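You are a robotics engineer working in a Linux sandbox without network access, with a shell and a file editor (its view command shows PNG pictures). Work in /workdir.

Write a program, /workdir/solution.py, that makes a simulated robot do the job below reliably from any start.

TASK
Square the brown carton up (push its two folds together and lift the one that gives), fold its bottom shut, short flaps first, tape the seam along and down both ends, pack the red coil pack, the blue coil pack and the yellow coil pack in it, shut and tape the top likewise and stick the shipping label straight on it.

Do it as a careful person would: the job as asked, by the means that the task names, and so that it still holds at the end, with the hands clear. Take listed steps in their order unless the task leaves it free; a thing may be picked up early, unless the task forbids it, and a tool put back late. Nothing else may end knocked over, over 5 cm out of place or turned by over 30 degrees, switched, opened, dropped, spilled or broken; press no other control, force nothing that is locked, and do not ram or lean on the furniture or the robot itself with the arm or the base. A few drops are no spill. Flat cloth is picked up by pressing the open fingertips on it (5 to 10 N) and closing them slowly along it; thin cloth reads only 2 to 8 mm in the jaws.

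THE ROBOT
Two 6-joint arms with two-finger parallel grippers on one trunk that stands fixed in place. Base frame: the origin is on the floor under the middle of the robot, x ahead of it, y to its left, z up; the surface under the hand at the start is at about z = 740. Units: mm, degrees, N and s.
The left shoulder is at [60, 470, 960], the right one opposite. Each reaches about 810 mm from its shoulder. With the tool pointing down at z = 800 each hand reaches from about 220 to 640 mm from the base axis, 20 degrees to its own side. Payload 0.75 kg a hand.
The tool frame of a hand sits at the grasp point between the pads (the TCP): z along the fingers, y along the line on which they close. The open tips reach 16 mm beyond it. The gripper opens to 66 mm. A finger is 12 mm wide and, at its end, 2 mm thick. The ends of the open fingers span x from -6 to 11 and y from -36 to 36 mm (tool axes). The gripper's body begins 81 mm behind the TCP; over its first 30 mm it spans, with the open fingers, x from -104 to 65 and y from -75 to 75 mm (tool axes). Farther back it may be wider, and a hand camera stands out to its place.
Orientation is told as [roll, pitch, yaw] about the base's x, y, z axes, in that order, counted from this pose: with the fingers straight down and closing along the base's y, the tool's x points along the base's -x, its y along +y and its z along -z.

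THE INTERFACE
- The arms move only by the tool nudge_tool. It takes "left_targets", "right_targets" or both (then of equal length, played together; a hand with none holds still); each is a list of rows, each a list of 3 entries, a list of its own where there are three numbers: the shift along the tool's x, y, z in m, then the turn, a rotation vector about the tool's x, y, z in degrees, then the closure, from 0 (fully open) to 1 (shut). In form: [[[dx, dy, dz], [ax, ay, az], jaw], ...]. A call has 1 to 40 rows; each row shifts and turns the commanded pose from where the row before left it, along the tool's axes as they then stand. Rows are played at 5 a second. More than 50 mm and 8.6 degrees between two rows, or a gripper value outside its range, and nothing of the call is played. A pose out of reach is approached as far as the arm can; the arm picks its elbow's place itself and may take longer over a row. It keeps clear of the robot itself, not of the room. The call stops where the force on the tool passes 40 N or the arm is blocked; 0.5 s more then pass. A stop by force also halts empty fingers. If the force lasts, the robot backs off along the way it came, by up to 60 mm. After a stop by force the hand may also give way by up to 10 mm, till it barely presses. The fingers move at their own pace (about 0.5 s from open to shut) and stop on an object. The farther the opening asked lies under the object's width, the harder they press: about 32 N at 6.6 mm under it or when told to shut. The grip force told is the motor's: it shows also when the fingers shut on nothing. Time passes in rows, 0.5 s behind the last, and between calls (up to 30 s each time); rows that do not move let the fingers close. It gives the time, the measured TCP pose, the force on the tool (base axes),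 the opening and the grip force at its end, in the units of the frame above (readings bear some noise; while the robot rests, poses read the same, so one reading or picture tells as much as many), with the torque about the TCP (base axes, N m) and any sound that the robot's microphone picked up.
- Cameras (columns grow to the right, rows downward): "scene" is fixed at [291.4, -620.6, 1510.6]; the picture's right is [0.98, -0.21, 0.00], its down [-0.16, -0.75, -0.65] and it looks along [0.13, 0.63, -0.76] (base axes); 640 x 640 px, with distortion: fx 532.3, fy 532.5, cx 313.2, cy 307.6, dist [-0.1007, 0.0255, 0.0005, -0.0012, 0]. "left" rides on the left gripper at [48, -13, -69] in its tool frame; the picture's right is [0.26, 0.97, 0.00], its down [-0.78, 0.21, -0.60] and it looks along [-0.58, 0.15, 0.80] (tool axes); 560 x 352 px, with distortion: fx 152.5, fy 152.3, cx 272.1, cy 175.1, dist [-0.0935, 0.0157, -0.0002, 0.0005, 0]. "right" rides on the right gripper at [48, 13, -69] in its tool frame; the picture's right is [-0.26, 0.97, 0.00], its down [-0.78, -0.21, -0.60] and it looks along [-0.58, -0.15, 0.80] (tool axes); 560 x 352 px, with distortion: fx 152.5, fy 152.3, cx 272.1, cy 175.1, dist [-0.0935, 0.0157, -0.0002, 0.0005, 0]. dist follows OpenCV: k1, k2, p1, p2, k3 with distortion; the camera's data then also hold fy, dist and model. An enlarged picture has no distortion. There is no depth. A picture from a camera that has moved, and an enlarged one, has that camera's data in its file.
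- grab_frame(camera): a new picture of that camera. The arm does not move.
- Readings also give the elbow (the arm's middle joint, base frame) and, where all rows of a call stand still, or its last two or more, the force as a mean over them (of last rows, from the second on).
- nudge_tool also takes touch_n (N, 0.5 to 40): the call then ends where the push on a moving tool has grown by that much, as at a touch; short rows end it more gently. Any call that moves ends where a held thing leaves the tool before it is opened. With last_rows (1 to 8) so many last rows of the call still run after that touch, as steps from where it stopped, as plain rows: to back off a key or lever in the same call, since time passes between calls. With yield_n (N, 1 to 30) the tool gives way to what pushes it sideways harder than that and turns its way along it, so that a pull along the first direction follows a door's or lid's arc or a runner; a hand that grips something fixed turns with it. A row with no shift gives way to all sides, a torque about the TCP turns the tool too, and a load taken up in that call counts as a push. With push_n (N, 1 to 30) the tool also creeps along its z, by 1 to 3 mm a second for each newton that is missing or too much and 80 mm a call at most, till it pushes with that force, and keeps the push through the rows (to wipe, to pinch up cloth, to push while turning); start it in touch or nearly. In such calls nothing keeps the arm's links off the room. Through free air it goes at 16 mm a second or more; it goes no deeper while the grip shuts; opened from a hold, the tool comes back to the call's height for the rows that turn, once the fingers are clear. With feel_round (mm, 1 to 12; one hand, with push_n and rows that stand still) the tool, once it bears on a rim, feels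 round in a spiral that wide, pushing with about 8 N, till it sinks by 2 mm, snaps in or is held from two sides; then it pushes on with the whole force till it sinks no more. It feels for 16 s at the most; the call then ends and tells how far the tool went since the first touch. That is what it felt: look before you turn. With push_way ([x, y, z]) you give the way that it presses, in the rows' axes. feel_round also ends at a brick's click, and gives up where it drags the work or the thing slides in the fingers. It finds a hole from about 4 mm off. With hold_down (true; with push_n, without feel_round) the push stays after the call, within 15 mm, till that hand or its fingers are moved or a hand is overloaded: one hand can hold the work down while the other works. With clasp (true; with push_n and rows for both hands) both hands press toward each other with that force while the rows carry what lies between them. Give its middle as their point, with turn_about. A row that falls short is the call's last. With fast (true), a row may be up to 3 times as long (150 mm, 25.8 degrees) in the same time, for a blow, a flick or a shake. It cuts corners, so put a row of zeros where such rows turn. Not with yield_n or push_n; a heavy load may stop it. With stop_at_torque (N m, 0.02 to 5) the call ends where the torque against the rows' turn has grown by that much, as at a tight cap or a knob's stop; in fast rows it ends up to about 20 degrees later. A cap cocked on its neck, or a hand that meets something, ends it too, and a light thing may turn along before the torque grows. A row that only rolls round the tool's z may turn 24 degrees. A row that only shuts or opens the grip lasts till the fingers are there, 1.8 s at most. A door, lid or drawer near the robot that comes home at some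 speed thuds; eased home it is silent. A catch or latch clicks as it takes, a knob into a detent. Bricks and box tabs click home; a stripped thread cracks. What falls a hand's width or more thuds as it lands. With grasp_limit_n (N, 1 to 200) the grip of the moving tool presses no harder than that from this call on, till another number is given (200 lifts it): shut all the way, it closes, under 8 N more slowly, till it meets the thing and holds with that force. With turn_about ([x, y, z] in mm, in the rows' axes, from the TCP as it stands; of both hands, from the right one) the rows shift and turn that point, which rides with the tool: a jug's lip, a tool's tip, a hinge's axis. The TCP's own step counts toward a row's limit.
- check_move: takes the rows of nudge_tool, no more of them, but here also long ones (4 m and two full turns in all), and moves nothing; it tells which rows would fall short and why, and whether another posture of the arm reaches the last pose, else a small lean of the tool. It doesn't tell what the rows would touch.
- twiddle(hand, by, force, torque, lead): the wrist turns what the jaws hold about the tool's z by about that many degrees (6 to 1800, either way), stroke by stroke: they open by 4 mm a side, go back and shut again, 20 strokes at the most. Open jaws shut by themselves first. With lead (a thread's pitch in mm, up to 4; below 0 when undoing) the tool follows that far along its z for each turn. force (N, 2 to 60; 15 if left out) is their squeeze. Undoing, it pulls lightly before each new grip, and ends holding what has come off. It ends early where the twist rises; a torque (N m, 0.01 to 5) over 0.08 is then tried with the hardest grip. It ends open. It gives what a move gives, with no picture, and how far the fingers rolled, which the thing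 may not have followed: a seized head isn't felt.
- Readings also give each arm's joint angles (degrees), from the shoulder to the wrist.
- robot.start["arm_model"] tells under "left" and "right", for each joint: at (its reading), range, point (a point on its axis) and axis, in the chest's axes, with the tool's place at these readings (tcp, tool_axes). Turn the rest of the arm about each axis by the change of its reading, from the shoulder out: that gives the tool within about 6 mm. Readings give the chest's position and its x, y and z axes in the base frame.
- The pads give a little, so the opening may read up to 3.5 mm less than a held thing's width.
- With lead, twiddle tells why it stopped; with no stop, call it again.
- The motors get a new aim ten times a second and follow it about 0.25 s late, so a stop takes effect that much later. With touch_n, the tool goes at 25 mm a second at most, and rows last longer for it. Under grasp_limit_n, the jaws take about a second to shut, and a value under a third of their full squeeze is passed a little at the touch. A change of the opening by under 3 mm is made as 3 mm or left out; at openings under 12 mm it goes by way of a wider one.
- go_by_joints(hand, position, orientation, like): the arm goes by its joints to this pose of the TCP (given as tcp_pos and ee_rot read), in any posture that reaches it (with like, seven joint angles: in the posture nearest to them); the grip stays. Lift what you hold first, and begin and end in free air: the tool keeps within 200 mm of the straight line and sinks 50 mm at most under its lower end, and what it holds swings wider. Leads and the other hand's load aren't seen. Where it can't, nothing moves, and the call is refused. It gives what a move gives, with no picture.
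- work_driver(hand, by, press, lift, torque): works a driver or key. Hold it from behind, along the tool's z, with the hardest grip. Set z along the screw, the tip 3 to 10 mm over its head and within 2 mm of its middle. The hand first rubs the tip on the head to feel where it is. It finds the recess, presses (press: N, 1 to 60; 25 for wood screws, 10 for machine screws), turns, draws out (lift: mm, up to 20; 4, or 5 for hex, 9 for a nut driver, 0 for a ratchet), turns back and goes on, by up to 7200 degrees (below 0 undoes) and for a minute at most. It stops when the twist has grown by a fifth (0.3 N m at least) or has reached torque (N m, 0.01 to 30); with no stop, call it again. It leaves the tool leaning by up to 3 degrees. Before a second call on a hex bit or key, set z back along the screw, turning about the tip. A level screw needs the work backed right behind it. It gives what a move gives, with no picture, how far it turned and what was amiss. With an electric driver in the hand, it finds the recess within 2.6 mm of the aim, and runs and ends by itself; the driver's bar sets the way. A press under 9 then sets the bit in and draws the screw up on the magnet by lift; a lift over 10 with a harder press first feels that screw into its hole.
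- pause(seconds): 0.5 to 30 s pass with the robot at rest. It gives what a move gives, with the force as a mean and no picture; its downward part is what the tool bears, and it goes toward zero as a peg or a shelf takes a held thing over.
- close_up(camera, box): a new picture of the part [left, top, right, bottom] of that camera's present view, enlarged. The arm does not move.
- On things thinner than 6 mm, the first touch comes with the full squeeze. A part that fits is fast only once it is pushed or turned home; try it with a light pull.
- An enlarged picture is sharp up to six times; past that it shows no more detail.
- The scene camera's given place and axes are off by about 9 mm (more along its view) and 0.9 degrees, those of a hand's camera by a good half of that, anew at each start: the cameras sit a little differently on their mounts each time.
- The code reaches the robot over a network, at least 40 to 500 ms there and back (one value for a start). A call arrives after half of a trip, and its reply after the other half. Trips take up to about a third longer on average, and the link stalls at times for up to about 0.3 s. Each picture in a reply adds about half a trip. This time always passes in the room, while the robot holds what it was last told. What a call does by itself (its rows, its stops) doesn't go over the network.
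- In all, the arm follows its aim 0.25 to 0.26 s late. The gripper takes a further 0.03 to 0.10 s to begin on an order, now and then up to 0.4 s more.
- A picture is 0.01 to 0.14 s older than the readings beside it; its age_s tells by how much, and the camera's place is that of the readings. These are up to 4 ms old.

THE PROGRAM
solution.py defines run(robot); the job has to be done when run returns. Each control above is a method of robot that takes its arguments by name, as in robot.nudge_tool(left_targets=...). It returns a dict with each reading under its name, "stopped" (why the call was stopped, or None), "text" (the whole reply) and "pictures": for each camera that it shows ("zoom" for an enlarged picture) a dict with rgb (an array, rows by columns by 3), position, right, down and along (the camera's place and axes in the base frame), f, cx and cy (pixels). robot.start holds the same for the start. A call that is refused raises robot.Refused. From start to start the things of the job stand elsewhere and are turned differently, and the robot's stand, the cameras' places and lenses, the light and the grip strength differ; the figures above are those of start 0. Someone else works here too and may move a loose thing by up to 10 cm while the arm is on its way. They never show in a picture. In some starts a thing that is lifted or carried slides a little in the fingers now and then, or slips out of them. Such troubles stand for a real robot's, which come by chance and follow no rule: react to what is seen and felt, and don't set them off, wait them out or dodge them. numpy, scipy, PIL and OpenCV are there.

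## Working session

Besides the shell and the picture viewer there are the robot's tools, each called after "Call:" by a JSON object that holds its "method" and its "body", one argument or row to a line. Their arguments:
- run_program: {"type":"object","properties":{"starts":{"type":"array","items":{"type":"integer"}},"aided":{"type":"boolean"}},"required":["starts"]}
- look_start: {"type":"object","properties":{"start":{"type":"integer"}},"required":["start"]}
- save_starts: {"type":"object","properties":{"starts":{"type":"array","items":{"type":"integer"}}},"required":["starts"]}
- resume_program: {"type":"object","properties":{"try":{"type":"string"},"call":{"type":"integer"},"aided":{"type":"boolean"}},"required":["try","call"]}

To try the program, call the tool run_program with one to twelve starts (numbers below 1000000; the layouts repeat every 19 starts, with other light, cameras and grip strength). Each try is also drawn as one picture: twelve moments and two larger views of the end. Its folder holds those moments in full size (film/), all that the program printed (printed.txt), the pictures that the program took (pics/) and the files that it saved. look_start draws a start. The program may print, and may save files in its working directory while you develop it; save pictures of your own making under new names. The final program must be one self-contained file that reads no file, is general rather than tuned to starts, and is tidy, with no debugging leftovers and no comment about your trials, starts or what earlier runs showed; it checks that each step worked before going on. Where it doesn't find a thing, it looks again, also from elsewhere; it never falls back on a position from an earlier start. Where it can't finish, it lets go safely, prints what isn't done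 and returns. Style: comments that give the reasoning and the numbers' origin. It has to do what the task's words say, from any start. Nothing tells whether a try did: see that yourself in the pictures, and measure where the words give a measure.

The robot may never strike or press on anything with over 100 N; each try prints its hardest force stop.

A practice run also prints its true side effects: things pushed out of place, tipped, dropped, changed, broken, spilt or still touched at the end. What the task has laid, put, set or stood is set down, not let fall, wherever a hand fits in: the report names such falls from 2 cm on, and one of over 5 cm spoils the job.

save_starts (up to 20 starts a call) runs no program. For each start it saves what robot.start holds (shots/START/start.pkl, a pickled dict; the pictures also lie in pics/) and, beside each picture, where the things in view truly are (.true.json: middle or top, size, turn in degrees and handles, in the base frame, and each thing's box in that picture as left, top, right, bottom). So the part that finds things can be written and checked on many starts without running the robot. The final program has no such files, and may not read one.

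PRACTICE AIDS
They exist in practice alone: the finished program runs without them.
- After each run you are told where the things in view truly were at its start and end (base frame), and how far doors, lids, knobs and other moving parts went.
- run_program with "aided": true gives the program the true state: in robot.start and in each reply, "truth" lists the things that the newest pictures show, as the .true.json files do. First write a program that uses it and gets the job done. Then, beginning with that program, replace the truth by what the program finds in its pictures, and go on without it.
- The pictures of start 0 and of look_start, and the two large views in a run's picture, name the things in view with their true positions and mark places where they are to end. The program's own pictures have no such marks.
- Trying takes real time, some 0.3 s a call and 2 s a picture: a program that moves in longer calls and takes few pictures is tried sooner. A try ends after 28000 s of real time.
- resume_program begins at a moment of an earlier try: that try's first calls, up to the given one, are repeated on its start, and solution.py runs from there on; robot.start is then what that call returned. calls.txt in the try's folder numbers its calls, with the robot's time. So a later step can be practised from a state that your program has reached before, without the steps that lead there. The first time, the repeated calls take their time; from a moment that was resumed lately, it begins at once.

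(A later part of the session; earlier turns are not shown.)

```bash
cd /workdir && cat parts/80*.py
```

```text
# ----------------------------------------------------------------------------------- the job

# Each thing in the middle of the part of the table where the search for it begins, the masks that
# it is known by, and the hand on whose side it lies.
Sought = namedtuple('Sought', 'thing masks hand')
SOUGHT = {'gun': Sought(GUN.moved(400, -560, -90), gun_masks, 'right'),
          'label': Sought(LABEL.moved(600, -290, 0), label_masks, 'right'),
          **{colour: Sought(PACK.moved(390, 220, 0), partial(pack_masks, colour=colour), 'left') for colour in COLOURS},
          'tray': Sought(TRAY, tray_masks, 'left')}


class Job:
    def __init__(self, robot):
        self.body = Body(robot)
        self.room = self.body.room
        self.things = {}

    @property
    def carton(self):
        return self.things['carton']

    def note(self, name, thing):
        self.things[name] = thing
        self.room.things[name] = thing.bulk()
        return thing

    def locate(self, name, near, span, turn, views=()):
        """Find a thing within `span` mm and `turn` degrees of `near`: in the given views, else from above,
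        else from other sides and farther round."""
        _, masks, hand = SOUGHT[name]
        thing = find(near, views, masks, span, turn) if views else None
        for side, distance in ((None, 280), (0, 340), (120, 340), (240, 340)):
            if thing is None:
                view = self.body.look_at(hand, near.shape(), distance, (0, 15, 30, 45), side)
                thing = find(near, [view], masks, span, turn)
                span, turn = max(span, 200), max(turn, 60)
        if thing is None:
            raise Trouble(f'the {name} is not to be seen')
        return self.note(name, thing)

    def calibration_views(self, hand, target):
        """Seven pictures of the target from postures that differ as much as they can."""
        body = self.body
        postures = body.viewpoints(hand, target, 340, (10, 20, 30, 40))[0]
        postures = postures[(postures[:, 4] > 0) & (np.abs(postures[:, [3, 5]]).max(1) < 125)]
        if len(postures) < 7:
            raise Trouble(f'the {hand} camera cannot get round the carton')
        chosen = [body.arms[hand].aim]
        for _ in range(7):
            gaps = np.linalg.norm((postures[:, None] - chosen) * vec(2, 2, 2, 1, 1.5, 0.7), axis=2)
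            chosen.append(postures[gaps.min(1).argmax()])
        views, waiting = [], chosen[1:]
        while waiting:
            waiting.sort(key=lambda q: np.abs(q - body.arms[hand].aim).sum())
            body.travel(hand, waiting.pop(0))
            views.append(body.look(hand))
        return views

    def stand_back(self, hand):
        """Raise a hand on its own side, looking down on that side of the table."""
        self.body.approach(hand, [Pose(vec(400, -330 * SIDE[hand], 1060), FINGERS_DOWN)])

    def survey(self):
        """Learn the robot's errors on the flat carton, then find the other things and the free table."""
        body = self.body
        views = [body.view(camera, picture) for camera, picture in body.robot.start['pictures'].items()]
        self.stand_back('right')
        for _ in range(3):
            scores = [view.mask('card') - 2.0 * view.mask('table') for view in views]
            carton = search(Carton(420, -170, -90, wall=2), views, scores, 220, 50)[0]
            views = []
            for hand in HANDS:
                views += self.calibration_views(hand, carton.point(-120 if hand == 'left' else 40, 0, 0))
                self.stand_back(hand)
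                views.append(body.look(hand))
            views.append(body.look('scene'))
            errors, carton, self.agreement = calibrate(views, carton)
            if np.mean(np.greater(self.agreement, 50)) > 0.85:
                break
            # The carton was moved meanwhile, or is not where it was thought to be.
            views = [body.look(camera) for camera in (*HANDS, 'scene')]
        else:
            raise Trouble('the flat carton is not to be seen')
        body.adopt(errors)
        self.note('carton', carton)
        for name in ('gun', 'label', *COLOURS):
            thing, _, hand = SOUGHT[name]
            self.locate(name, thing, 240, 45, [view for view in views if view.camera in (hand, 'scene')])
        packs = np.mean([(pack.x, pack.y, pack.yaw) for pack in map(self.things.get, COLOURS)], 0)
        self.locate('tray', TRAY.moved(*packs), 60, 10, [view for view in views if view.camera != 'right'])
        self.room.map_table(views)

    def measure(self, expected=None):
        """Look at the carton from above and from both ends, and take note of its place and its hinges' angles."""
        body, carton = self.body, self.note('carton', expected or self.carton)
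        for span, aside in ((0, 20), (130, -20), (200, 50)):
            views = [body.look_at('right', carton.shape(), 390, (0, 12, 24)),
                     body.look_at('right', carton.shape(), 390, (35, 45, 55), carton.yaw - aside),
                     body.look_at('left', carton.shape(), 390, (25, 35, 45, 55), carton.yaw + 180 + aside)]
            found, share = find_carton(carton, views, self.room, span)
            if share > 0.75:
                return self.note('carton', found)
        raise Trouble('the carton does not look as it should')

    def approach(self, run, name='carton'):
        """Bring the hands to the first poses of their runs, and make sure that nobody has moved the
        thing meanwhile: then a camera would see the table where it is thought to be."""
        for hand, poses in run.items():
            self.body.approach(hand, poses)
        points = self.things[name].shape().samples(25)
        for view in map(self.body.look, (*run, 'scene')):
            if view.read(ndimage.binary_erosion(view.mask('table'), iterations=4), points).mean() > 0.05:
                raise Trouble(f'the {name} has been moved')

    # ------------------------------------------------------------------------ squaring it up

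    def grip_gun(self):
        """Take the lying gun's handle between the fingers."""
        body = self.body
        gun = self.locate('gun', self.things['gun'], 130, 40)
        self.approach({'right': [gun_pick(gun, 90, opening=OPEN), gun_pick(gun)]}, 'gun')
        body.go('right', gun_pick(gun, 30))
        body.go('right', gun_pick(gun), step=8, settle=1)
        if not 14 < body.grip('right', 0) < 28:
            raise Trouble("the fingers missed the gun's handle")
        return gun

    def release_gun(self, gun):
        self.body.grip('right', 54)
        self.body.go('right', gun_pick(gun, 110))
        found = self.locate('gun', gun, 130, 40, [self.body.look('right')])
        if np.linalg.norm(found.centre - gun.centre) > 25 or abs(found.yaw - gun.yaw) > 15:
            raise Trouble('the gun does not lie where it was to')

    def slide_gun(self, target):
        gun = self.grip_gun()
        self.body.go('right', gun_pick(target, 1), step=8, turn=3, settle=1)
        self.release_gun(target)

    def drag_carton(self):
        """Drag the flat carton to where both hands have room to square it and to take it up."""
        def runs(carton):
            return [*squaring_runs(carton), clasp_runs(opened(carton), BOTTOM_UP, 0)]

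        body = self.body
        candidates = stands(self.room, self.carton, range(-100, -79, 5), runs)
        for _ in range(3):
            carton = self.carton
            target = best_stand(candidates, carton)
            here, there = (room_for(self.room, runs(c), HERE)[0] for c in (carton, target))
            if here > min(there - 5, 10):
                return
            self.approach({'right': [carton_presser(carton, 70), carton_presser(carton), carton_presser(target)]})
            body.go('right', carton_presser(carton, 8))
            body.right.push = (-Z * 8, FINGERTIP)
            body.go('right', carton_presser(carton), step=4, settle=3)
            body.right.push = (unit(target.centre - carton.centre) * 3 - Z * 8, FINGERTIP)
            body.go('right', carton_presser(target), step=6, turn=2, settle=1)
            body.relax()
            body.go('right', carton_presser(target, 12), step=3)
            body.go('right', carton_presser(target, 70))
            self.measure(target)

    def square(self):
        """Push the folds together till the right one gives, and swing it up and well past the right angle."""
        body, carton = self.body, self.carton
        start = carton.wall
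        self.approach(squaring_runs(carton)[0])
        for gap, step in ((8, 10), (-7, 3)):
            body.move({'left': [fold_stop(carton, gap, -2)], 'right': [fold_lifter(carton, start, gap, -3)]}, step=step)
        body.right.push = (-carton.along * 12, TIP_EDGE)
        body.move({hand: [arm.goal] for hand, arm in body.arms.items()}, settle=3)
        # Each hand was sent 7 mm into its fold and is held back by that much; the rest is the carton's own shift.
        left, right = (arm.offset @ carton.along for arm in body.arms.values())
        if not 4 < right - left < 26:
            raise Trouble('the fingers are not on the folds')
        carton = carton.moved(*carton.point((left + right) / 2, 0, 0)[:2], carton.yaw)
        # (angle to reach, N toward the hinge, N round it). Pressing toward the hinge keeps the fingers in the
        # fold and the carton on the table; the left hand leans away from its wall, and leaves before it is met.
        for end, inward, onward in ((12, 16, 0), (30, 10, 0), (50, 8, 0), (72, 8, 0), (90, 6, 0), (110, 5, 0), (126, 4, 3), (OVERBENT, 3, 5)):
            if end > start:
                walls = np.linspace(start, end, 6)[1:]
                spoke = about(2, carton.yaw) @ about(1, -walls[2])
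                body.right.push = (spoke @ vec(-inward, 0, onward), TIP_EDGE)
                paths = {'right': [fold_lifter(carton, wall) for wall in walls]}
                if end == 50:
                    paths['left'] = [fold_stop(carton, -2, 0, lean) for lean in np.linspace(16, 30, 5)]
                if end == 90:
                    body.go('left', fold_stop(carton, 25, 30, 30), fold_stop(carton, 145, 190, 30))
                body.move(paths, step=6)
                if body.right.offset @ spoke[:, 0] < -9:
                    raise Trouble('the fingers slipped off the fold')
                start = end
        body.pause(10)                         # the creases take a few seconds to set
        body.relax()
        body.go('right', *(fold_lifter(carton, wall) for wall in range(130, 84, -5)), step=8)
        body.shift('right', carton.along * 90 + Z * 20)
        if not 79 < self.measure(opened(carton)).wall < 100:
            raise Trouble('the carton is not square')

    def tumble(self, tumble, after):
        """Give the carton a quarter turn in the air, and set it down as `after`."""
        body, before = self.body, self.carton
        coming, leaving = clasp_runs(before, tumble, 0), clasp_runs(after, tumble, 1)
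        self.approach({hand: coming[hand] + leaving[hand][::-1] for hand in HANDS})
        start, end = before.centre, after.centre
        for gap, step in ((14, 12), (0, 8)):
            body.move(both(clasp, (tumble, start, before.yaw, 0, gap)), step=step)
        for hand, arm in body.arms.items():
            arm.push = (-SIDE[hand] * heading((before.yaw + after.yaw) / 2) * 10 + Z * 1.1, FINGERTIP)
        body.move(both(clasp, (tumble, start, before.yaw)), settle=4)
        if abs((body.right.offset - body.left.offset) @ before.along) > 12:
            raise Trouble('the fingers are not on the end walls')
        # At 915 the flaps' tips swing clear of the table.
        way = [(at_height(start, max(start[2] + 30, 880)), before.yaw, 0)]
        way += [(at_height(start + (end - start) * t, 915 if t < 1 else max(end[2] + 30, 860)), before.yaw + (after.yaw - before.yaw) * t, t)
                for t in np.linspace(0, 1, 7)[1:]]
        body.move(both(clasp, *((tumble, *stage) for stage in way)), step=10, turn=4)
        body.move(both(clasp, (tumble, end - Z * 4, after.yaw, 1)), step=6, settle=1)
        body.relax()
        body.move(both(clasp, (tumble, end, after.yaw, 1, 12), (tumble, end + Z * 70, after.yaw, 1, 25)), step=8)
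        self.measure(after)

    # ------------------------------------------------------------------------ shutting an end

    def crease(self):
        """Bend both short flaps in as far as they go, and hold them there. They spring back to about 72 degrees."""
        body, carton = self.body, self.carton
        self.approach(folding_runs(carton)[0])
        body.move(both(short_flap, (carton, 0, 8)), step=15)
        for hand, arm in body.arms.items():
            arm.push = ((SIDE[hand] * carton.along * 0.5 - Z * 0.87) * 5, FINGERTIP)
        body.move(both(short_flap, *((carton, angle) for angle in np.linspace(0, 120, 8))), step=8, settle=1)
        body.pause(8)
        body.relax()
        body.move(both(short_flap, *((carton, angle, 8) for angle in np.linspace(120, 36, 5))), step=12)
        body.move({hand: [shifted(arm.goal, Z * 50 + SIDE[hand] * carton.along * 60)] for hand, arm in body.arms.items()})
        self.measure(replace(carton, flaps=(72, 72, 0, 0)))

    def pinch_flap(self, hand, carton, angle):
        self.body.go(hand, long_flap(hand, carton, angle, 0, 50), step=12)
        self.body.grip(hand, 0)
        if self.body.arms[hand].width < 1.2:
            raise Trouble('the fingers missed a long flap')
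        self.body.arms[hand].push = (-Z * 3, FINGERTIP)

    def bend_flap(self, hand, carton, start, end):
        self.body.go(hand, *(long_flap(hand, carton, angle) for angle in np.linspace(start, end, int(abs(end - start)) // 7 + 2)), step=6, turn=3)

    def fold(self):
        """Fold the long flaps over the short ones. Those stand up far enough to jam them, so the right
        hand holds them down until the far flap has them covered."""
        body, carton = self.body, self.carton
        _, wedging, pinching = folding_runs(carton)
        self.approach({**wedging, 'left': pinching['left']})
        body.go('right', wedge(carton, 12, 50), step=15)
        body.grip('right', OPEN)
        body.right.push = (-Z * 2, FINGERTIP)
        body.go('right', wedge(carton, -18), step=4, settle=2)
        self.pinch_flap('left', carton, 0)
        self.bend_flap('left', carton, 0, 60)
        body.right.push = NO_FORCE
        body.go('right', wedge(carton, -18, 40), wedge(carton, 100, 40), step=15)
        self.bend_flap('left', carton, 60, CREASED)
        body.approach('right', pinching['right'])
        self.pinch_flap('right', carton, 0)
        self.bend_flap('right', carton, 0, CREASED)
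        body.pause(6)
        body.relax()
        for state in ((55, 0, 0), (46, 0, 25), (46, 60, 25)):
            body.move(both(long_flap, (carton, *state)), step=10, settle=1)
        self.measure(replace(carton, flaps=LOOSE))

    def slide(self, *stops):
        """Slide the standing carton through the stops between the hands. They are slippery, so it follows
        only along its length or turning on the spot."""
        body, carton = self.body, self.carton
        self.approach({hand: squeeze_runs(carton)[hand] + [squeeze(hand, stop) for stop in stops] for hand in HANDS})
        body.move(both(squeeze, (carton, 15)))
        body.move(both(squeeze, (carton,)), step=8)
        for stop in stops:
            parts = int(abs(stop.yaw - carton.yaw)) // 20 + 1
            for begin, end in itertools.pairwise(np.linspace((carton.x, carton.y, carton.yaw), (stop.x, stop.y, stop.yaw), parts + 1)):
                for hand, arm in body.arms.items():
                    arm.push = (-SIDE[hand] * heading((begin[2] + end[2]) / 2) * 6, FINGERTIP)
                body.move(both(squeeze, *((carton.moved(*place),) for place in np.linspace(begin, end, 4))), step=10, turn=4)
            carton = stop
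        body.relax()
        body.move(both(squeeze, (carton, 15), (carton, 20, 60)))
        self.measure(carton)

    def bring(self, yaws, runs_for, cargo=()):
        """Slide the carton to where there is room for runs_for(carton), unless it stands there."""
        for _ in range(3):
            here = room_for(self.room, runs_for(self.carton), HERE, cargo)[0]
            there, stops = best_slide(self.room, self.carton, yaws, runs_for, cargo)
            if here > min(there - 4, 10):
                return
            self.slide(*stops)
```

```bash
cd /workdir && cat src/rig.py dry.py solution.py build.sh tmp/ed.py film.sh last.sh
```

```text
"""dev rig around job.py: logging, truth, checkpoints, dry runs"""
import sys,os,pickle,time,traceback,json,glob; sys.path.insert(0,'/workdir'); sys.path.insert(0,'/workdir/tmp')
import job
from job import *
from show import save,draw,classes
_log=None
def log(*a):
    global _log
    if _log is None: _log=open('log.txt','a')
    print(*a,file=_log,flush=True)
class Spy:
    def __init__(s,robot,n=0):
        s.r=robot; s.n=n; s.T={}; s.start=robot.start; s.Refused=robot.Refused; s.note(robot.start); s.dry=isinstance(robot,Dry)
    def note(s,r):
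        s.last=r; s.seen=[]
        for t in r.get('truth') or []: s.T[t['name']]=t; s.seen.append(t['name'])
    def __getattr__(s,name):
        def f(**k):
            s.n+=1; r=getattr(s.r,name)(**k); s.note(r)
            if 'left_ft_force' in r and not s.dry:
                f=[np.linalg.norm(r[h+'_ft_force']) for h in HANDS]
                if max(f)>30: log(f'[{s.n}] force',vec(*f).round(),[x.name+str(x.lineno) for x in traceback.extract_stack() if x.filename.endswith('job.py')][:2])
            if r.get('stopped') or 'out of reach' in r['text']: log(f'[{s.n}] !!',[l[:230] for l in r['text'].split('\n') if l.startswith('stopped') or 'out of reach' in l])
            odd=[w for l in r['text'].split('\n') if l.startswith('heard:') for w in l[6:].split(',') if w.strip()!='rip']
            if odd: log(f'[{s.n}] heard',odd)
            return r
        return f
class Dry:
    dry=True
    class Refused(Exception): pass
    def __init__(s,start): s.start=start; s.r={k:v for k,v in start.items() if k!='pictures'}; s.r['text']=''; s.rows=0
    def fill(s):
        s.r['stopped']=None
        for h,a in s.body.arms.items():
            c=forward(h,joints_for(h,a.aim,a.errors)); s.r[h+'_tcp_pos']=c.p; s.r[h+'_ee_rot']=Rotation.from_matrix(c.R@FINGERS_DOWN).as_euler('xyz',degrees=True); s.r[h+'_joint angles']=np.insert(joints_for(h,a.aim,a.errors),2,0); s.r[h+'_gripper_width']=max(a.opening,22)
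        return dict(s.r)
    def nudge_tool(s,**k):
        for v in k.values():
            if isinstance(v,list):
                assert 0<len(v)<=40
                for d,a,j in v: assert np.linalg.norm(d)<=.05 and np.linalg.norm(a)<=8.6 and 0<=j<=1
                n=len(v)
        s.rows+=n; return s.fill()
    def go_by_joints(s,**k): return s.fill()
    def pause(s,**k): return s.fill()
    def grab_frame(s,camera):
        p=dict(s.start['pictures'][camera])
        if camera in HANDS:
            a=s.body.arms[camera]; m=s.body.mounts[camera]; R=a.read.R@m.R; p.update(position=a.read.p+a.read.R@m.p,right=R[:,0],down=R[:,1],along=R[:,2])
        return {'pictures':{camera:p},'text':'','stopped':None}
def begin(robot,state=None):
    if state is None: J=Job(Spy(robot))
    else:
        J,n,T=pickle.load(open(state,'rb')); J.body.robot=Spy(robot,n); J.body.robot.T={**T,**J.body.robot.T}
    if isinstance(robot,Dry): robot.body=J.body
    return J
def checkpoint(J,name):
    s=J.body.robot; J.body.robot=None; pickle.dump((J,s.n,s.T),open(f'state_{name}.pkl','wb')); J.body.robot=s; log('## checkpoint',name,'call',s.n,'t',s.last.get('time'))
def pack_views(views): return [(v.camera,cv2.imencode('.png',v.rgb)[1],v.mount,v.joints,v.lens,v.distortion) for v in views]
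def unpack_views(P,casts,errors):
    return [View(c,dict(rgb=cv2.imdecode(im,1),f=K[0,0],fy=K[1,1],cx=K[0,2],cy=K[1,2],dist=d),m,q,casts[c]).place(errors) for c,im,m,q,K,d in P]
def err(a): return a.pose.p+a.pose.R@FINGERTIP-a.goal.p-a.goal.R@FINGERTIP
def gauge(c,T):
    """truth frame -> the program's frame, from the flat carton"""
    t=T['brown carton']; return (c.centre-75*c.along)*vec(1,1,0),vec(*t['centre'][:2],0),c.yaw-t['yaw']
def true_of(G,t,dyaw=0,key='centre'): return G[0]+about(2,G[2])@(vec(*t[key])-G[1]),t.get('yaw',0)+G[2]+dyaw
def versus(G,thing,t,dyaw=0):
    if thing is None: return 'NONE'
    if t is None: return f'({thing.x:.0f},{thing.y:.0f},{thing.yaw:.0f})'
    p,a=true_of(G,t,dyaw); return str(vec(thing.x-p[0],thing.y-p[1],wrapped(thing.yaw-a,180)))
def truecarton(J):
    """truth in the program's frame: centre, yaw, wall, hinge angles"""
    s=J.body.robot
    if s.dry or not s.T: return ''
    T={n[13:]:s.T[n] for n in s.seen if n.startswith('brown carton')}; G=J.G
    ang=' '.join(''.join(w[0] for w in k.split()[:2]).replace('fb','Fb').replace('ft','Ft')+str(round(t['now'])) for k,t in sorted(T.items(),key=lambda a:a[0].split()[1:2]) if 'now' in t and k not in('back wall','right wall'))
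    if 'left wall' in T and 'right wall' in T:
        l,r=(true_of(G,T[k])[0] for k in('left wall','right wall')); return f"true {(l+r)/2} {bearing(r-l):.1f} {ang}"
    return 'true ? '+ang
def cs(c): return f"({c.x:.1f},{c.y:.1f}) {c.yaw:.1f} w{c.wall:.0f} f{vec(*c.flaps).round().astype(int)}"
def watch(J):
    """log each measurement"""
    def wrap(c,views,room,span=0):
        f,share=_fc(c,views,room,span); J.body.robot.views=views
        log(f'[{J.body.robot.n}] seen',cs(f),f'{share:.2f}','d',(f.centre-c.centre)[:2].round(),truecarton(J))
        pickle.dump(dict(views=pack_views(views),casts=J.body.casts,errors=J.body.errors,expected=c,found=f,room=room,T={n:J.body.robot.T[n] for n in J.body.robot.seen}),open(f'm{J.body.robot.n:03d}.pkl','wb'))
        return f,share
    job.find_carton=wrap
    if J.body.robot.dry:
        job.Trouble_=Trouble
        job.find_carton=lambda c,v,r,span=0:(c,1); job.find=lambda t,*a:t
_fc=job.find_carton

def resume(robot,run,name):
    import re
    J=begin(robot,f'/workdir/runs/{run}/state_{name}.pkl')
    if not hasattr(J,'G'): J.G=gauge(J.carton,J.body.robot.T)
    for k in SOUGHT:
        t=J.things[k]; J.things[k]=SOUGHT[k].thing.moved(t.x,t.y,t.yaw)
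    watch(J); return J
def guarded(J,f):
    try: f()
    except Trouble as e:
        log('TROUBLE',e,[l.strip().split(', ',1)[1] for l in traceback.format_exc().split('\n') if 'job.py' in l])
        if J.body.robot.dry: raise
def feel(J,tag='',hands=HANDS,truth=True):
    s=J.body.robot; F={h:vec(*s.last.get(h+'_ft_force',(0,0,0))).round().astype(int) for h in hands}
    if truth and not s.dry: s.grab_frame(camera='scene')
    log(f'[{s.n}]',tag,*[f'{h[0]} F{F[h]} off{J.body.arms[h].offset.round().astype(int)} w{J.body.arms[h].width:.1f}' for h in hands],truecarton(J) if truth else '')
import sys,os,pickle,runpy,time; sys.path.insert(0,'/workdir/src'); os.chdir('/workdir/tmp')
if os.path.exists('log.txt'): os.remove('log.txt')
import rig
import job,re
# in a dry run the checks on what was felt are switched off
src=open('/workdir/job.py').read(); i=src.index('class Job:')
exec(compile(src[:i].count('\n')*'\n'+re.sub(r"raise Trouble\(f?['\"][^\n]*(fingers|tape|hand|label|not s|does not l|moved)[^\n]*\)\n",'pass\n',src[i:]),'/workdir/job.py','exec'),job.__dict__); rig.Job=job.Job
for s in sys.argv[1:] or ['5']:
    os.environ['START']=s
    R=rig.Dry(pickle.load(open(f'/workdir/shots/{s}/start.pkl','rb'))); t=time.time()
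    try: runpy.run_path('/workdir/solution.py')['run'](R); print(s,'dry ok, rows',R.rows,'cpu',round(time.time()-t,1))
    except Exception as e:
        import traceback; print(s,[l.strip()[15:] for l in traceback.format_exc().split('\n') if 'workdir' in l][1:],repr(e))
import sys; sys.path.insert(0,'/workdir/src')
from rig import *
def run(robot):
    J=resume(robot,'073_start14','pre'); body=J.body
    def steps():
        carton=J.carton
        body.move(both(short_flap, (carton, 0, 45)))
        J.approach(both(corner_cradle,(carton,45,60),(carton,30),(carton,)))
        body.move(both(corner_cradle,(carton,30))); 
        for w in (82,92,98):
            c=replace(carton,wall=w); body.move(both(corner_cradle,(c,)),step=5,settle=2); feel(J,w)
            body.move(both(corner_cradle,(c,25)),step=3,settle=2); feel(J,'off')
        body.pause(10); feel(J,'later')
        body.move(both(corner_cradle,(c,45,60))); carton=J.measure(replace(carton,wall=90))
        J.approach(folding_runs(carton)[0]); body.move(both(short_flap, (carton, 0, 8)), step=15); feel(J,'free'); checkpoint(J,'pre')
        a0=0
        for a in (40,70,90,105,120):
            for hand, arm in body.arms.items(): arm.push = ((-SIDE[hand] * carton.along * cos(a) - Z * sin(a)) * (2 if a<60 else 5), FINGERTIP)
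            body.move(both(short_flap, *((carton, angle) for angle in np.linspace(a0, a, 4))), step=8, settle=1); a0=a; feel(J,a)
        body.pause(8); feel(J,'held')
    guarded(J,steps)
#!/bin/bash
cd /workdir; cat parts/*.py > job.py; python3 -m pyflakes job.py 2>/dev/null; python3 -c "import job"
def sub(f,*pairs):
    f='/workdir/parts/'+[n for n in __import__('os').listdir('/workdir/parts') if n.startswith(f)][0]; s=open(f).read()
    for a,b in pairs:
        assert s.count(a)==1,(f,a,s.count(a)); s=s.replace(a,b)
    open(f,'w').write(s)
def cut(f,a,b,new):
    f='/workdir/parts/'+[n for n in __import__('os').listdir('/workdir/parts') if n.startswith(f)][0]; s=open(f).read()
    assert s.count(a)==1,(f,a,s.count(a)); i=s.index(a); j=s.index(b,i+1) if b else len(s); open(f,'w').write(s[:i]+new+s[j:])
#!/bin/bash
# film.sh first last [x0 y0 x1 y1]: cropped film frames of the last run -> tmp/z.png
python3 - "$@" <<'P'
import sys,glob
from PIL import Image,ImageDraw
d=sorted(glob.glob('/workdir/runs/*'))[-1]; a=[int(v) for v in sys.argv[1:]]; fs=sorted(glob.glob(d+'/film/*.png'))[a[0]:a[1]+1]; box=a[2:] or [200,70,460,330]
w=400; h=w*(box[3]-box[1])//(box[2]-box[0]); n=min(3,len(fs)); o=Image.new('RGB',(w*n,h*((len(fs)+2)//3)))
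for i,f in enumerate(fs):
    im=Image.open(f).convert('RGB').crop(box).resize((w,h),Image.LANCZOS); ImageDraw.Draw(im).text((2,2),f.split('/')[-1],fill='red'); o.paste(im,(w*(i%3),h*(i//3)))
o.save('/workdir/tmp/z.png')
P
#!/bin/bash
# show log of the last run, make a sheet of its pictures (G = grep pattern on names)
d=$(ls -d /workdir/runs/* | tail -1); echo $d; cut -c1-${W:-330} $d/log.txt | tail -n ${N:-100}; tail -n 5 $d/printed.txt
fs=$(ls $d/pics/*.png | grep -v "/000_" | grep -E "${G:-.}" | tail -n ${P:-12}); [ -n "$fs" ] && python3 /workdir/tools.py ${1:-3} ${2:-420} $fs
```

```bash
cd /workdir && cat src/steps.py | sed -n 1,400p
```

```text
from dev import *
def sin(a): return math.sin(math.radians(a))
def cos(a): return math.cos(math.radians(a))
def hook(P,d,lean,down=-Z):
    R=frame(down*cos(lean)+d*sin(lean),x=-d*cos(lean)+down*sin(lean))
    return P+R[:,0]*6-R[:,2]*16,R
def stick(P,d,lean,x):
    R=frame(-Z*cos(lean)+d*sin(lean),x=x); return P-R[:,2]*16-R[:,0]*2.5,R
TIP=V(0,0,16)
def carton(b,fresh=True):
    """centre M and axes [e,n,bottom] from truth"""
    if type(b.robot).__name__=='Dry': return b.extra['pose']
    T={t['name'][13:]:V(*t.get('centre',t.get('top'))) for t in b.call('grab_frame',camera='scene')['truth'] if t['name'].startswith('brown carton')}
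    model={'':V(0,-77,0),'left wall':V(-112,0,0),'right wall':V(112,0,0),'back wall':V(0,77,0),'inside':V(0,0,44.5)}
    k=[n for n in model if n in T]; A=np.array([model[n] for n in k]); B=np.array([T[n] for n in k])
    R=Rot.align_vectors(B-B.mean(0),A-A.mean(0))[0].as_matrix(); M=B.mean(0)-R@A.mean(0)
    i=np.abs(R[2]).argmax(); R=Rot.align_vectors([Z*np.sign(R[2,i])],[R[:,i]])[0].as_matrix()@R
    log('carton',M,'e',R[:,0].round(2)*100,'bottom',R[:,2].round(2)*100,len(k),'res',np.abs(A@R.T+M-B).max().round(1)); b.extra['pose']=(M,R); return M,R
def square(b):
    c=b.T['brown carton']; e=hd(c['yaw']); O=V(*c['centre']); O[2]=740
    A=O-110*e; C=O+260*e
    L=lambda s,z=0,t=16: hook(A+e*s+Z*(z+17*sin(t)),e,t); R=lambda s,z=0: hook(C-e*s+Z*(z+9),-e,33)
    b.move(left=L(-12,60),right=R(-12,60))
    b.move(left=L(-8,-2),right=R(-8,-3),step=10)
    b.move(left=L(6,-2),right=R(8,-3),step=3)
    b.push['right']=(-e*12,V(-6,0,16)); b.go('right',settle=3)
    c=b.T['brown carton']; e=hd(c['yaw']); O=V(*c['centre']); O[2]=740; A=O-110*e; B=O+110*e+4*Z
    def d(t): return e*cos(t)+Z*sin(t)
    def arc(t): return hook(B+150*d(t),-e,np.interp(t,[20,70,85,140],[33,8,0,-25]))
    def swing(a0,a1,N,left=None,T=0):
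        m=(a0+a1)/2; b.push['right']=(-d(m)*N+d(m+90)*T,V(-6,0,16)); w=[arc(t) for t in np.linspace(a0,a1,5)]
        b.move(right=w,left=None if left is None else [L(2,0,t) for t in np.linspace(*left,5)],step=6); b.angles(f'aim {a1}')
    swing(4,12,16); swing(14,30,10); swing(34,50,8,(16,30)); swing(54,72,8)
    b.path('left',[(b.goal['left'][0]-e*25+Z*30,None),(b.goal['left'][0]-e*145+Z*190,None)])
    swing(74,90,6); swing(94,110,5); swing(114,126,4,T=3); swing(128,136,3,T=5)
    b.call('pause',seconds=10); b.angles('held')
    del b.push['right']; b.path('right',[arc(t) for t in range(130,84,-5)],step=8)
    b.by('right',e*90+Z*20); b.angles('released')
    b.extra['pose']=(O+79*Z,np.stack([e,Z,np.cross(e,Z)],1))
def tumble(b,M,K,M1,K1,P,down,beta=83,F=10,jaw=.15):
    """carton at M with axes K goes to M1,K1; P contact middle and down (camera side) in the carton's axes"""
    def hands(M,K,gap=0): return {h:hook(M+K@(P+X*s*(114+gap)+down*-8.5),-s*K[:,0],beta,K@down)+(jaw,) for h,s in SIDE.items()}
    def moves(poses,**k): b.move(**{h:[hands(*p)[h] for p in poses] for h in SIDE},**k)
    def squeeze(K):
        for h,s in SIDE.items(): b.push[h]=(-s*K[:,0]*F+Z*1.1,TIP)
    w=rv(K1@K.T); poses=[(V(*M[:2],max(M[2]+30,880)),K)]
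    for t in np.linspace(0,1,7)[1:]: poses.append((V(*(M+(M1-M)*t)[:2],915 if t<1 else max(M1[2]+30,860)),rm(w*t)@K))
    b.travel(**{h:[hands(*p)[h] for p in [(M+Z*60,K,20),(M,K)]+poses+[(M1,K1),(M1+Z*60,K1,20)]] for h in SIDE},above=900)
    moves([(M,K,14)],step=12); moves([(M,K,0)],step=8)
    squeeze(K); moves([(M,K,0)],settle=4); b.show('left'); b.show('right')
    for p in poses: squeeze(p[1]); moves([p],step=12)
    b.angles('turned')
    moves([(M1-Z*4,K1)],step=6,settle=1); b.show('left'); b.show('right')
    b.push.clear(); moves([(M1,K1,12),(M1+Z*70,K1,25)],step=8); b.extra['pose']=(M1,K1)
def fork(P,d,lean,out,roll,finger,width=66):
    """hand with its jaws along `out`, rolled; P = tip of the outer (+1) or inner (-1) finger"""
    c=out*cos(roll)+Z*sin(roll); down=out*sin(roll)-Z*cos(roll)
    R=frame(down*cos(lean)+d*sin(lean),x=-d*cos(lean)+down*sin(lean))
    return P-finger*c*(width/2+1)-R[:,2]*16-R[:,0]*2.5,R,1-width/66
class Top:
    """the four upper flaps of a standing carton"""
    def __init__(s,M,K):
        s.e=K[:,0]*np.sign(-K[1,0]); s.f=np.cross(Z,s.e); s.O=M+Z*51
    def short(t,s,a,r,gap=0): return t.O-Z*4+s*t.e*110+r*(Z*cos(a)-s*t.e*sin(a))+(4+gap)*(s*t.e*cos(a)+Z*sin(a))
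    def long(t,s,a,r,along,gap=0): return t.O+t.e*along+s*t.f*75+r*(Z*cos(a)-s*t.f*sin(a))+(4+gap)*(s*t.f*cos(a)+Z*sin(a))
def crease(b,M,K,tests=((120,10),)):
    t=Top(M,K); e,f=t.e,t.f
    def H(s,a,gap=0):
        lean=44; r=np.interp(a,[0,50,90,120],[62,60,45,36])
        return fork(t.short(s,a,r,gap+8.5*abs(cos(a+lean))),-s*e,lean,f,0,0,46)
    def moves(A,gap=0,**k): b.move(**{h:[H(s,a,gap) for a in A] for h,s in SIDE.items()},**k)
    b.travel(**{h:[H(s,0,45),H(s,60),H(s,120)] for h,s in SIDE.items()},above=M[2]+140)
    moves([0],8,step=15); a0=0
    for a1,T in tests:
        for h,s in SIDE.items(): b.push[h]=((-s*e*cos(a1)-Z*sin(a1))*(2 if a1<100 else 5),TIP)
        moves(np.linspace(a0,a1,8),step=8,settle=1); b.angles(f'short {a1}')
        b.call('pause',seconds=T); b.push.clear(); a0=a1*.3
        moves(np.linspace(a1,a0,5),8,step=12); b.angles(f'released after {T}')
    b.move(**{h:(b.goal[h][0]+Z*50+s*e*60,None) for h,s in SIDE.items()}); b.angles('released')
def pinch(t,side,end,a,back=0,w=0,lean=55):
    u=Z*cos(a)-side*t.f*sin(a); R=frame(-u*cos(lean)-end*t.e*sin(lean),x=end*t.e*cos(lean)-u*sin(lean))
    return t.long(side,a,63,end*100,-2)-R[:,2]*back,R,1-w/66
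def fold(b,M,K):
    t=Top(M,K); e,f,O=t.e,t.f,t.O
    W=lambda z,w=66: (O-f*5+Z*(z+16),frame(-Z,x=-f),1-w/66)
    FAR=lambda *a: pinch(t,1,-1,*a); NEAR=lambda *a: pinch(t,-1,1,*a)
    b.travel(right=[W(90,50),W(-20)],left=[FAR(0,60,50),FAR(0),FAR(35),FAR(70)],above=M[2]+140)
    b.go('right',*W(12,50),step=15); b.go('right',*W(12),settle=2); b.angles('in')
    b.push['right']=(-Z*2,TIP)
    for z in (0,-10,-18): b.go('right',*W(z),step=4,settle=1); b.angles(f'wedge {z}'); b.show('right')
    b.snap(O,500); b.look('right')
    b.go('left',*FAR(0,0,50),step=12); b.go('left',*FAR(0),settle=3); b.show('left')
    b.push['left']=(-Z*3,TIP)
    for a0,a1 in ((0,20),(25,40),(45,60)): b.path('left',[FAR(a) for a in np.linspace(a0,a1,4)],step=6,turn=3); b.angles(f'far {a1}')
    b.show('left'); b.snap(O,500)
    del b.push['right']; b.go('right',*W(-18,40)); b.go('right',*W(100,40),step=15); b.angles('wedge out')
    b.path('left',[FAR(a) for a in (65,70,75)],step=6,turn=3); b.angles('far 75')
    b.travel(right=[NEAR(0,60,50),NEAR(0),NEAR(35),NEAR(75)],above=M[2]+140)
    b.go('right',*NEAR(0,0,50),step=12); b.go('right',*NEAR(0),settle=3); b.push['right']=(-Z*3,TIP)
    b.path('right',[NEAR(a) for a in range(5,76,10)],step=6,turn=3); b.angles('near 75'); b.snap(O,500)
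    b.call('pause',seconds=6); b.push.clear()
    for w in ((55,0,0),(46,0,25),(46,60,25)): b.move(left=FAR(*w),right=NEAR(*w),step=10,settle=1)
    b.angles('released'); b.snap(O,500)
def take_gun(b,phi=72):
    b.travel(right=(V(340,-470,960),frame(-Z,x=-Y),.1),above=1010); b.look('right'); b.T.setdefault('red tape gun',{'centre':[351,-566,769],'yaw':-90,'tilt':0,'handles':[[333,-473,769]]})
    g=b.T['red tape gun']; u=hd(g['yaw']); v=np.cross(Z,u); P=V(*g['centre'])-u*72-v*18; P[2]=777; b.extra['gun home']=(P,u)
    R=frame(-Z,x=u); b.go('right',P+Z*110,R)
    b.go('right',P+Z*30); b.go('right',P,step=8,settle=1); b.go('right',jaw=1,settle=4); b.gun(tag='grip')
    b.load['right']=(2.5,V(0,0,12)); b.go('right',P+Z*60+u*10,step=12); b.gun(tag='60')
    b.go('right',P+Z*170+u*50,step=15); b.gun(tag='170'); b.load['right']=(4.5,V(0,0,110))
    b.go('right',P+Z*250+u*70,step=15); b.gun(tag='250')
    if type(b.robot).__name__=='Dry': return
    G=b.held()[0]; a=phi-math.degrees(math.atan2(G[2,0],G[0,0]))
    b.go('right',R=rot(np.cross(Z,u),-a)@R,turn=3,settle=3); b.gun(tag='tilt'); b.go('right',R=R); b.gun(tag='back')
def swivel(b,M,K,M1,yaw,leans=(35,24),F=6):
    e=Top(M,K).e; a0=math.degrees(math.atan2(e[1],e[0]))
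    def hands(t,gap=0,up=0):
        e=hd(a0+(yaw-a0)*t); c=M+(M1-M)*min(1,t*3)+Z*(up+15)
        return {h:hook(c+s*e*(114+gap),-s*e,l)+(0,) for (h,s),l in zip(SIDE.items(),leans)}
    def moves(P,**k): b.move(**{h:[hands(*p)[h] for p in P] for h in SIDE},**k)
    b.travel(**{h:[hands(*p)[h] for p in [(0,25,70),(0,),(.5,),(1,),(1,20,60)]] for h in SIDE},above=M[2]+125)
    moves([(0,15)]); moves([(0,)],step=8)
    for t0,t1 in ((0,.33),(.33,.67),(.67,1)):
        for h,s in SIDE.items(): b.push[h]=(-s*hd(a0+(yaw-a0)*(t0+t1)/2)*F,TIP)
        moves([(t,) for t in np.linspace(t0,t1,4)],step=10,turn=4)
    b.push.clear(); moves([(1,15),(1,20,60)])
    b.extra['pose']=(M1,rot(Z,yaw-a0)@K)
def put_gun(b):
    P,u=b.extra['gun home']; R=frame(-Z,x=u)
    b.travel(right=[(P+Z*230+u*65,R),(P,R)],above=1100)
    b.go('right',P+Z*170+u*65,step=12); b.gun(tag='170'); b.load['right']=(2.5,V(0,0,12))
    for z,a in ((130,42),(90,20),(50,8),(20,2)): b.go('right',P+Z*z+u*a,step=8); b.gun(tag=z)
    del b.load['right']; b.go('right',P,step=5,settle=2); b.gun(tag=0); b.go('right',jaw=.2,settle=3); b.go('right',P+Z*110); b.look('right'); b.gun(tag='put')
class Gun:
    def __init__(s,b,M,K):
        t=Top(M,K); s.b=b; s.M=M; s.d,s.f,s.O=-t.e,t.f,t.O+4*Z; s.A=np.stack([s.d,s.f,Z],1); s.dry=type(b.robot).__name__=='Dry'
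        s.H0=hold(72,(29,-15.4,79)) if s.dry else b.held(); s.w0=b.width('right'); s.bias=np.zeros(3); s.sign=1; s.delta=0
        b.load['right']=(4.5,s.H0[1]+s.H0[0]@V(-112,51,0))
    def H(s,delta):
        G,r=s.H0; T=rot(G[:,2],delta); g=V(2,0,10); return T@G,g+T@(r-g)
    def pose(s,a,z,lean,delta=0): return gun_pose(s.H(delta),s.O+s.A@(V(a,0,z)+s.bias),s.d,lean)
    def where(s):
        s.delta=s.sign*min(6,max(0,s.b.width('right')-s.w0)*4.8); p,R=s.b.pose('right'); return s.A.T@(p+R@s.H(s.delta)[1]-s.O)
    def go(s,a,z,lean,Fd,Fz,delta=0,trim=(),**k):
        b=s.b; b.push['right']=(s.d*Fd-Z*Fz,s.H0[1]); b.heard=[]; k.setdefault('step',4); b.go('right',*s.pose(a,z,lean,delta),**k); x=s.where()
        for i in trim: s.bias[i]+=(V(a,0,z)-x)[i]*.7*(not s.dry)
        b.look('scene'); r,A=gun_state(b); r=s.A.T@(r-s.O); c=s.A.T@(V(*b.T['brown carton']['centre'])+s.f*77-s.M)
        log(f'[{b.n}]',a,z,lean,'F',Fd,Fz,'true',r,'est',x,'delta',round(s.delta,1),'bias',s.bias.round(),'lean',round(math.degrees(math.atan2(A[:,0]@s.d,-A[2,0]))),'carton',c.round(),b.heard)
        return b.heard
def tape(b,M,K):
    g=Gun(b,M,K); O,d,f=g.O,g.d,g.f
    g.go(-134,-50,3,0,0,trim=(1,2)); g.sign=1
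    for F in (3,5,7,9):
        if g.go(-128,-50,3,F,0,6,trim=(1,2),settle=3): break
    g.go(-128,-30,3,F+1,0,6,trim=(1,)); g.go(-128,-10,3,F+1,0,6,trim=(1,))
    g.go(-130,-10,0,0,0,0,settle=3); g.go(-126,14,-3,0,0,trim=(1,)); g.go(-106,17,-8,0,0,trim=(0,1))
    g.go(-101,14,-8,0,2,settle=1); g.go(-96,14,-9,1,6,2,settle=2); g.go(-50,14,-18,2,7,6,trim=(1,))
    del b.push['left']; b.by('left',Z*15,step=5); b.by('left',Z*25+f*40+d*20)
    L=lambda z: hook(O+d*40+f*55+Z*z,hd(-85),58)+(1,)
    b.go('left',*L(40)); b.go('left',*L(0),step=8); b.push['left']=(-Z*7,TIP); b.go('left',settle=3); b.show('left')
    g.go(25,14,-30,2,7,6,trim=(0,1)); g.go(85,14,-40,2,7,6,trim=(0,1)); g.go(103,14,-42,2,7,6,trim=(1,)); b.save('corner')
    g.go(103,16,-55,0,0,0); g.sign=-1; g.go(126,14,-62,0,0); g.go(134,-8,-62,0,0,trim=(0,1,2))
    for F in (0,3,6,9,12,15,18):
        if g.go(128,-8,-62,-F,0,g.delta,trim=(1,2),settle=2): break
    for z in (-30,-50): g.go(128,z,-62,-F-2,0,-6,trim=(1,))
    b.snap(O+d*114,200); b.save('down')
    for l in (-48,-42,-36,-30):
        if g.go(128,-50,l,-F,0,-6,turn=2,settle=1): break
    g.go(165,-40,-40,0,0); b.snap(O,350); del b.push['right'],b.push['left']
    b.by('left',Z*80+Y*40); b.go('right',*g.pose(160,60,-40),step=15); b.go('right',*g.pose(0,80,-20))

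def pack(b,M,K,name,s,roll,lean=24,off=25,n0=-36,nose=0):
    t=Top(M,K); e,f=t.e,t.f; floor=748
    b.travel(left=(V(380,150,1010),tilt(X,10)),above=960); b.look('left')
    p=b.T[name]; a=hd(p['yaw']+90); a*=np.sign(a[0]); C=V(*p['centre']); R=tilt(a,lean); tip=C+a*off+Z*7
    G=(tip-R[:,2]*16-R[:,0]*2.5,R); A=np.stack([a,np.cross(Z,a),Z],1)
    def at(C1,A1): T=A1@A.T; return C1+T@(G[0]-C),T@R
    A1=rot(f,-roll*np.sign(s+1e-6)+1e-9)@rot(e,nose+1e-9)@np.stack([f,-e,Z],1); C1=M+e*s-f*(n0+off); C1[2]=floor+22*cos(roll)+27*sin(roll)+52*sin(nose)
    b.travel(left=[(G[0]+Z*70,R,0),G,(G[0]+Z*190,R),at(C1+Z*180,A1),at(C1,A1)],above=850)
    b.go('left',*G,step=12,settle=1); b.go('left',jaw=1,settle=3); b.load['left']=(1.5,V(0,0,20))
    b.go('left',G[0]+Z*200); b.look('left'); pp,RR=b.pose('left'); log('in hand',RR.T@(V(*b.T[name]['centre'])-pp),'planned',R.T@(C-G[0]),b.T[name]['tilt'],'F',b.force('left'))
    b.go('left',*at(C1+Z*180,A1)); b.show('left','above'); b.look('left')
    for z in (70,10,-3):
        b.go('left',*at(C1+Z*z,A1),step=10,settle=1); b.show('left',f'z {z}'); b.look('scene'); b.angles(); log('   pack',V(*b.T[name]['centre'])-C1,b.T[name]['tilt'])
    del b.load['left']; b.go('left',jaw=0,settle=3); b.look('left'); log('   pack',V(*b.T[name]['centre'])-M,b.T[name]['tilt'],b.T[name]['yaw'])
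    b.go('left',*at(C1+Z*160,A1),step=15); b.look('left'); b.look('scene'); b.angles(); log('   pack',V(*b.T[name]['centre'])-M,b.T[name]['tilt'],b.T[name]['yaw'])
```

```bash
cd /workdir && ls runs | tail -30; cat runs/074*/log.txt; ls runs/054*; cat runs/054*/solution.py runs/057*/solution.py runs/064*/solution.py runs/065*/solution.py
```

```text
053_start5
054_start5
055_start5
056_start5
057_start5
058_start5
059_start5
060_start5
061_start5
062_start5
063_start5
064_start5
065_start5
067_start14
067_start7
068_start14
068_start5
069_start0
069_start1
069_start13
069_start14
069_start15
069_start3
069_start7
069_start8
070_start14
071_start14
072_start14
073_start14
074_start14
[134] 82 l F[-5 12  0] off[0 1 1] w40.0 r F[18  2 -2] off[1 0 0] w39.6 true [ 396.1 -145.8  866. ] -87.8 lb0 rb0 bb0 Fb0 lt1 rt0 bt0 Ft2 lw82
[136] off l F[  6 -14  -5] off[ 0  1 -1] w40.0 r F[-16  -2   0] off[1 0 0] w39.6 true [ 396.1 -145.8  866. ] -87.8 lb0 rb0 bb0 Fb0 lt1 rt0 Ft2 bt0 lw82
[138] 92 l F[-6 13  3] off[0 0 1] w40.2 r F[-4 -2  0] off[ 2 -3 -2] w39.8 true [ 395.6 -147.3  866. ] -89.1 lb0 rb0 Fb0 bb0 lt1 rt0 bt0 Ft1 lw91
[140] off l F[  6 -13  -5] off[0 0 0] w40.0 r F[-17  -3   0] off[ 2 -1  0] w39.6 true [ 396.1 -146.8  866. ] -88.8 lb0 rb0 bb0 Fb0 lt1 rt0 bt0 Ft1 lw91
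[142] 98 l F[-6 14  2] off[ 0 -1  1] w40.0 r F[12  2 -4] off[ 2 -2  1] w39.8 true [ 396.6 -146.8  866. ] -90.6 lb0 rb0 bb0 Fb0 lt1 rt0 Ft1 lw100
[144] off l F[  5 -14  -4] off[ 0  0 -1] w40.0 r F[-17  -4   1] off[ 1 -1  0] w39.6 true [ 396.6 -146.8  866. ] -90.6 lb0 rb0 bb0 Fb0 lt1 rt0 bt0 lw100
[146] later l F[ 3 -8 -4] off[-1  0  1] w40.0 r F[-7 -1  1] off[ 2 -2  0] w39.6 true [ 396.6 -146.8  866. ] -90.6 lb0 rb0 bb0 Fb0 lt1 rt0 bt0 lw100
[153] seen (398.1,-146.3) -91.2 w101 f[ 1 -1  0  1] 0.98 d [ 2. -2.] true [ 396.6 -146.8  866. ] -90.6 lb0 rb0 Fb0 bb0 lt1 rt0 Ft1 lw100
[160] free l F[-12  11  -2] off[0 0 0] w46.0 r F[-10  -2  -1] off[ 2 -2  1] w45.8 true [ 396.6 -146.8  866. ] -90.6 lb0 rb0 bb0 Fb0 lt1 rt0 bt0 Ft1 lw100
## checkpoint pre call 160 t None
[162] 40 l F[-9 17  0] off[ 4  3 -3] w46.0 r F[-9 -8  3] off[ 2 -3 -1] w45.8 true [ 396.6 -147.8  866. ] -92.7 lb40 rb39 bb0 Fb0 lt1 rt0 bt0 Ft1 lw92
[164] 70 l F[ 4 -3  8] off[ -2   1 -14] w46.1 r F[2 1 8] off[-1  1 -6] w45.8 true [ 394.1 -147.8  866. ] -92.4 lb86 rb76 bb0 Fb0 lt1 rt0 bt-2 Ft3 lw92
[166] 90 l F[-8  9  4] off[ -5   2 -23] w46.0 r F[1 0 7] off[-2 -1 -7] w45.8 true [ 395.6 -147.8  866. ] -92.7 lb118 rb98 Fb0 bb0 lt1 rt0 Ft2 bt-1 lw92
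[168] 105 l F[ 3 -6  7] off[ -4   2 -21] w46.0 r F[1 2 7] off[-2 -1 -7] w45.8 true [ 395.6 -147.8  866. ] -92.7 lb128 rb113 Fb0 bb0 lt1 rt0 Ft2 bt-1 lw92
[170] 120 l F[ 13 -24   4] off[ -5  -3 -12] w46.0 r F[ 2  5 10] off[-2  1 -7] w45.8 true [ 395.6 -146.8  866.5] -91.6 lb127 rb126 Fb0 bb0 lt1 rt0 Ft3 bt-2 lw91
[172] held l F[  8 -16   3] off[ -6  -3 -12] w46.0 r F[ 0  5 10] off[-2  0 -7] w45.8 true [ 395.1 -146.8  866. ] -91.4 lb127 rb126 Fb0 bb0 lt1 rt0 Ft3 bt-2 lw91
calls.txt
film
film.png
log.txt
pics
printed.txt
solution.py
state_held.pkl
state_ready.pkl
import sys; sys.path.insert(0,'/workdir/src')
from steps import *
def run(robot):
    b=Bot(robot,'/workdir/runs/042_start5/state_shut.pkl'); M,K=b.extra['pose']
    swivel(b,M,K,V(372,-180,866),-33,(40,20)); M,K=carton(b); t=Top(M,K); e,f,O=t.e,t.f,t.O+4*Z
    g=rot(Z,-8)@e; L=lambda s,z,w=66: fork(O+e*s-f*8+Z*(z+6),g,50,np.cross(Z,g),0,0,w)
    b.travel(left=[L(-60,85),L(-60,0)],above=1010)
    b.go('left',*L(-60,40),step=6); b.push['left']=(-Z*4,TIP); b.go('left',*L(-60,5),step=6); b.angles('5')
    b.push['left']=(-Z*8,TIP); b.go('left',*L(-60,0),step=8,settle=4); b.angles('flat'); b.show('left'); b.save('held')
    take_gun(b); b.look('right')
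    H=b.held() if type(robot).__name__!='Dry' else hold(72,(28,-15.4,82)); b.load['right']=(4.5,H[1]+H[0]@V(-112,51,0)); d=-e; G=lambda s,z,lean: gun_pose(H,O+d*s+Z*z,d,lean)
    def st(tag):
        b.look('scene'); r,A=gun_state(b); r=r-O; c=V(*b.T['brown carton']['centre'])+f*77-M; p,R=b.pose('right'); x=p+R@H[1]-O; p,R=fk('right',ik('right',*b.cmd['right'],b.qg['right'])[0]+b.off['right']); y=p+R@H[1]-O
        log(f'[{b.n}]',tag,'roller',V(r@d,r@f,r[2]),'read',V(x@d,x@f,x[2]),'cmd',V(y@d,y@f,y[2]).round(),'lean',round(math.degrees(math.atan2(A[:,0]@d,-A[2,0]))),'roll',round(math.degrees(math.asin(A[2,2]))),'w',b.width('right'),'carton',V(c@d,c@f,c[2]).round(),b.T['brown carton']['yaw'])
    def go(s,z,l,Fd,Fz,**k):
        b.push['right']=(d*Fd-Z*Fz,H[1]); b.go('right',*G(s,z,l),step=4,**k); st(f'{s} {z} {l} F {Fd} {Fz}')
    b.travel(right=[G(-170,-30,0),G(-128,-35,0),G(-128,0,0),G(0,14,-35),G(128,14,-62),G(128,-35,-62)],above=1080)
    go(-140,-35,0,0,0); b.save('ready'); go(-128,-35,0,0,0)
    for F in (2,4,6,8,10): go(-128,-35,0,F,0,settle=3)
    go(-128,-12,0,10,0); go(-128,-12,0,0,0,settle=3); b.snap(O-d*114-Z*30,130)
import sys; sys.path.insert(0,'/workdir/src')
from steps import *
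def run(robot):
    b=Bot(robot,'/workdir/runs/054_start5/state_ready.pkl'); M,K=b.extra['pose']
    tape(b,M,K); put_gun(b); t=Top(M,K); b.travel(left=[hook(t.O-t.e*150-Z*30,t.e,30)+(0,)],above=980); b.look('left')
    b.by('left',Z*100); swivel(b,M,K,M,-88,(35,10)); M,K=carton(b); b.by('right',V(0,-150,30)); b.snap(M,350); b.save('taped')
import sys; sys.path.insert(0,'/workdir/src')
from steps import *
def lab(b,tag):
    t=b.T['shipping label']; p,R=b.pose('right'); log(b.n,tag,{k:v for k,v in t.items() if k not in('name','box')},'in tool',R.T@(V(*t['centre'])-p),'w',b.width('right'),'F',b.force('right').round(),getattr(b,'heard',''))
def run(robot):
    b=Bot(robot,start=5); t=b.T['shipping label']; C=V(*t['centre']); a=hd(t['yaw']+90); s=np.cross(Z,a)
    def H(along,up,pitch,w):
        R=frame(a*cos(pitch)-Z*sin(pitch),x=s); return C+a*along+Z*up-R[:,2]*16-R[:,0]*2.5,R,1-w/66
    b.travel(right=[H(-100,25,25,30),H(-42,0,25,30),H(-60,100,25,0)],above=900); b.look('right'); b.snap(C-a*30,250)
    b.go('right',*H(-70,0,25,30),step=10); b.go('right',*H(-42,-2,25,30),step=5,settle=1); b.show('right'); b.look('right'); b.snap(C-a*30,250)
    b.go('right',*H(-42,-2,25,0),settle=3); b.snap(C-a*30,250); lab(b,'pinch'); b.save('pinch')
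    for al,up in ((-47,15),(-55,40),(-70,75),(-90,130)):
        b.go('right',*H(al,up,25,0),step=5,settle=1); b.snap(C-a*30+Z*up/2,280); lab(b,up)
    b.look('right'); b.save('held')
import sys; sys.path.insert(0,'/workdir/src')
from steps import *
def lab(b,tag):
    t=b.T['shipping label']; p,R=b.pose('right'); log(b.n,tag,t['centre'],t['yaw'],t['tilt'],t['foot_top_z'],'in tool',R.T@(V(*t['centre'])-p),'tip',p+R@V(2.5,0,16),'w',b.width('right'),'F',b.force('right').round(),b.heard)
def run(robot):
    b=Bot(robot,'/workdir/runs/064_start5/state_held.pkl'); C=V(450,-110,753); a=hd(7); s=np.cross(Z,a)
    def H(along,up,w,pitch=40):
        R=frame(a*cos(pitch)-Z*sin(pitch),x=s); return C+a*along+Z*up-R[:,2]*16-R[:,0]*2.5,R,1-w/66
    b.move(left=(V(330,200,1000),None))
    b.go('right',*H(-3,130,0)); b.go('right',*H(-3,100,0),step=10,settle=1); b.snap(C+Z*40,260); lab(b,'above')
    for up in (75,55,30,4):
        b.go('right',*H(57-math.sqrt(98**2-up**2),up,0),step=4,settle=1); b.snap(C+Z*20,220); lab(b,up)
    b.save('laid')
    b.go('right',*H(-41,6,8),settle=3); b.snap(C,220); lab(b,'open')
    for al in (-52,-66,-90):
        b.go('right',*H(al,7,8),step=3,settle=1); b.snap(C,220); lab(b,al)
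    b.save('left')
```

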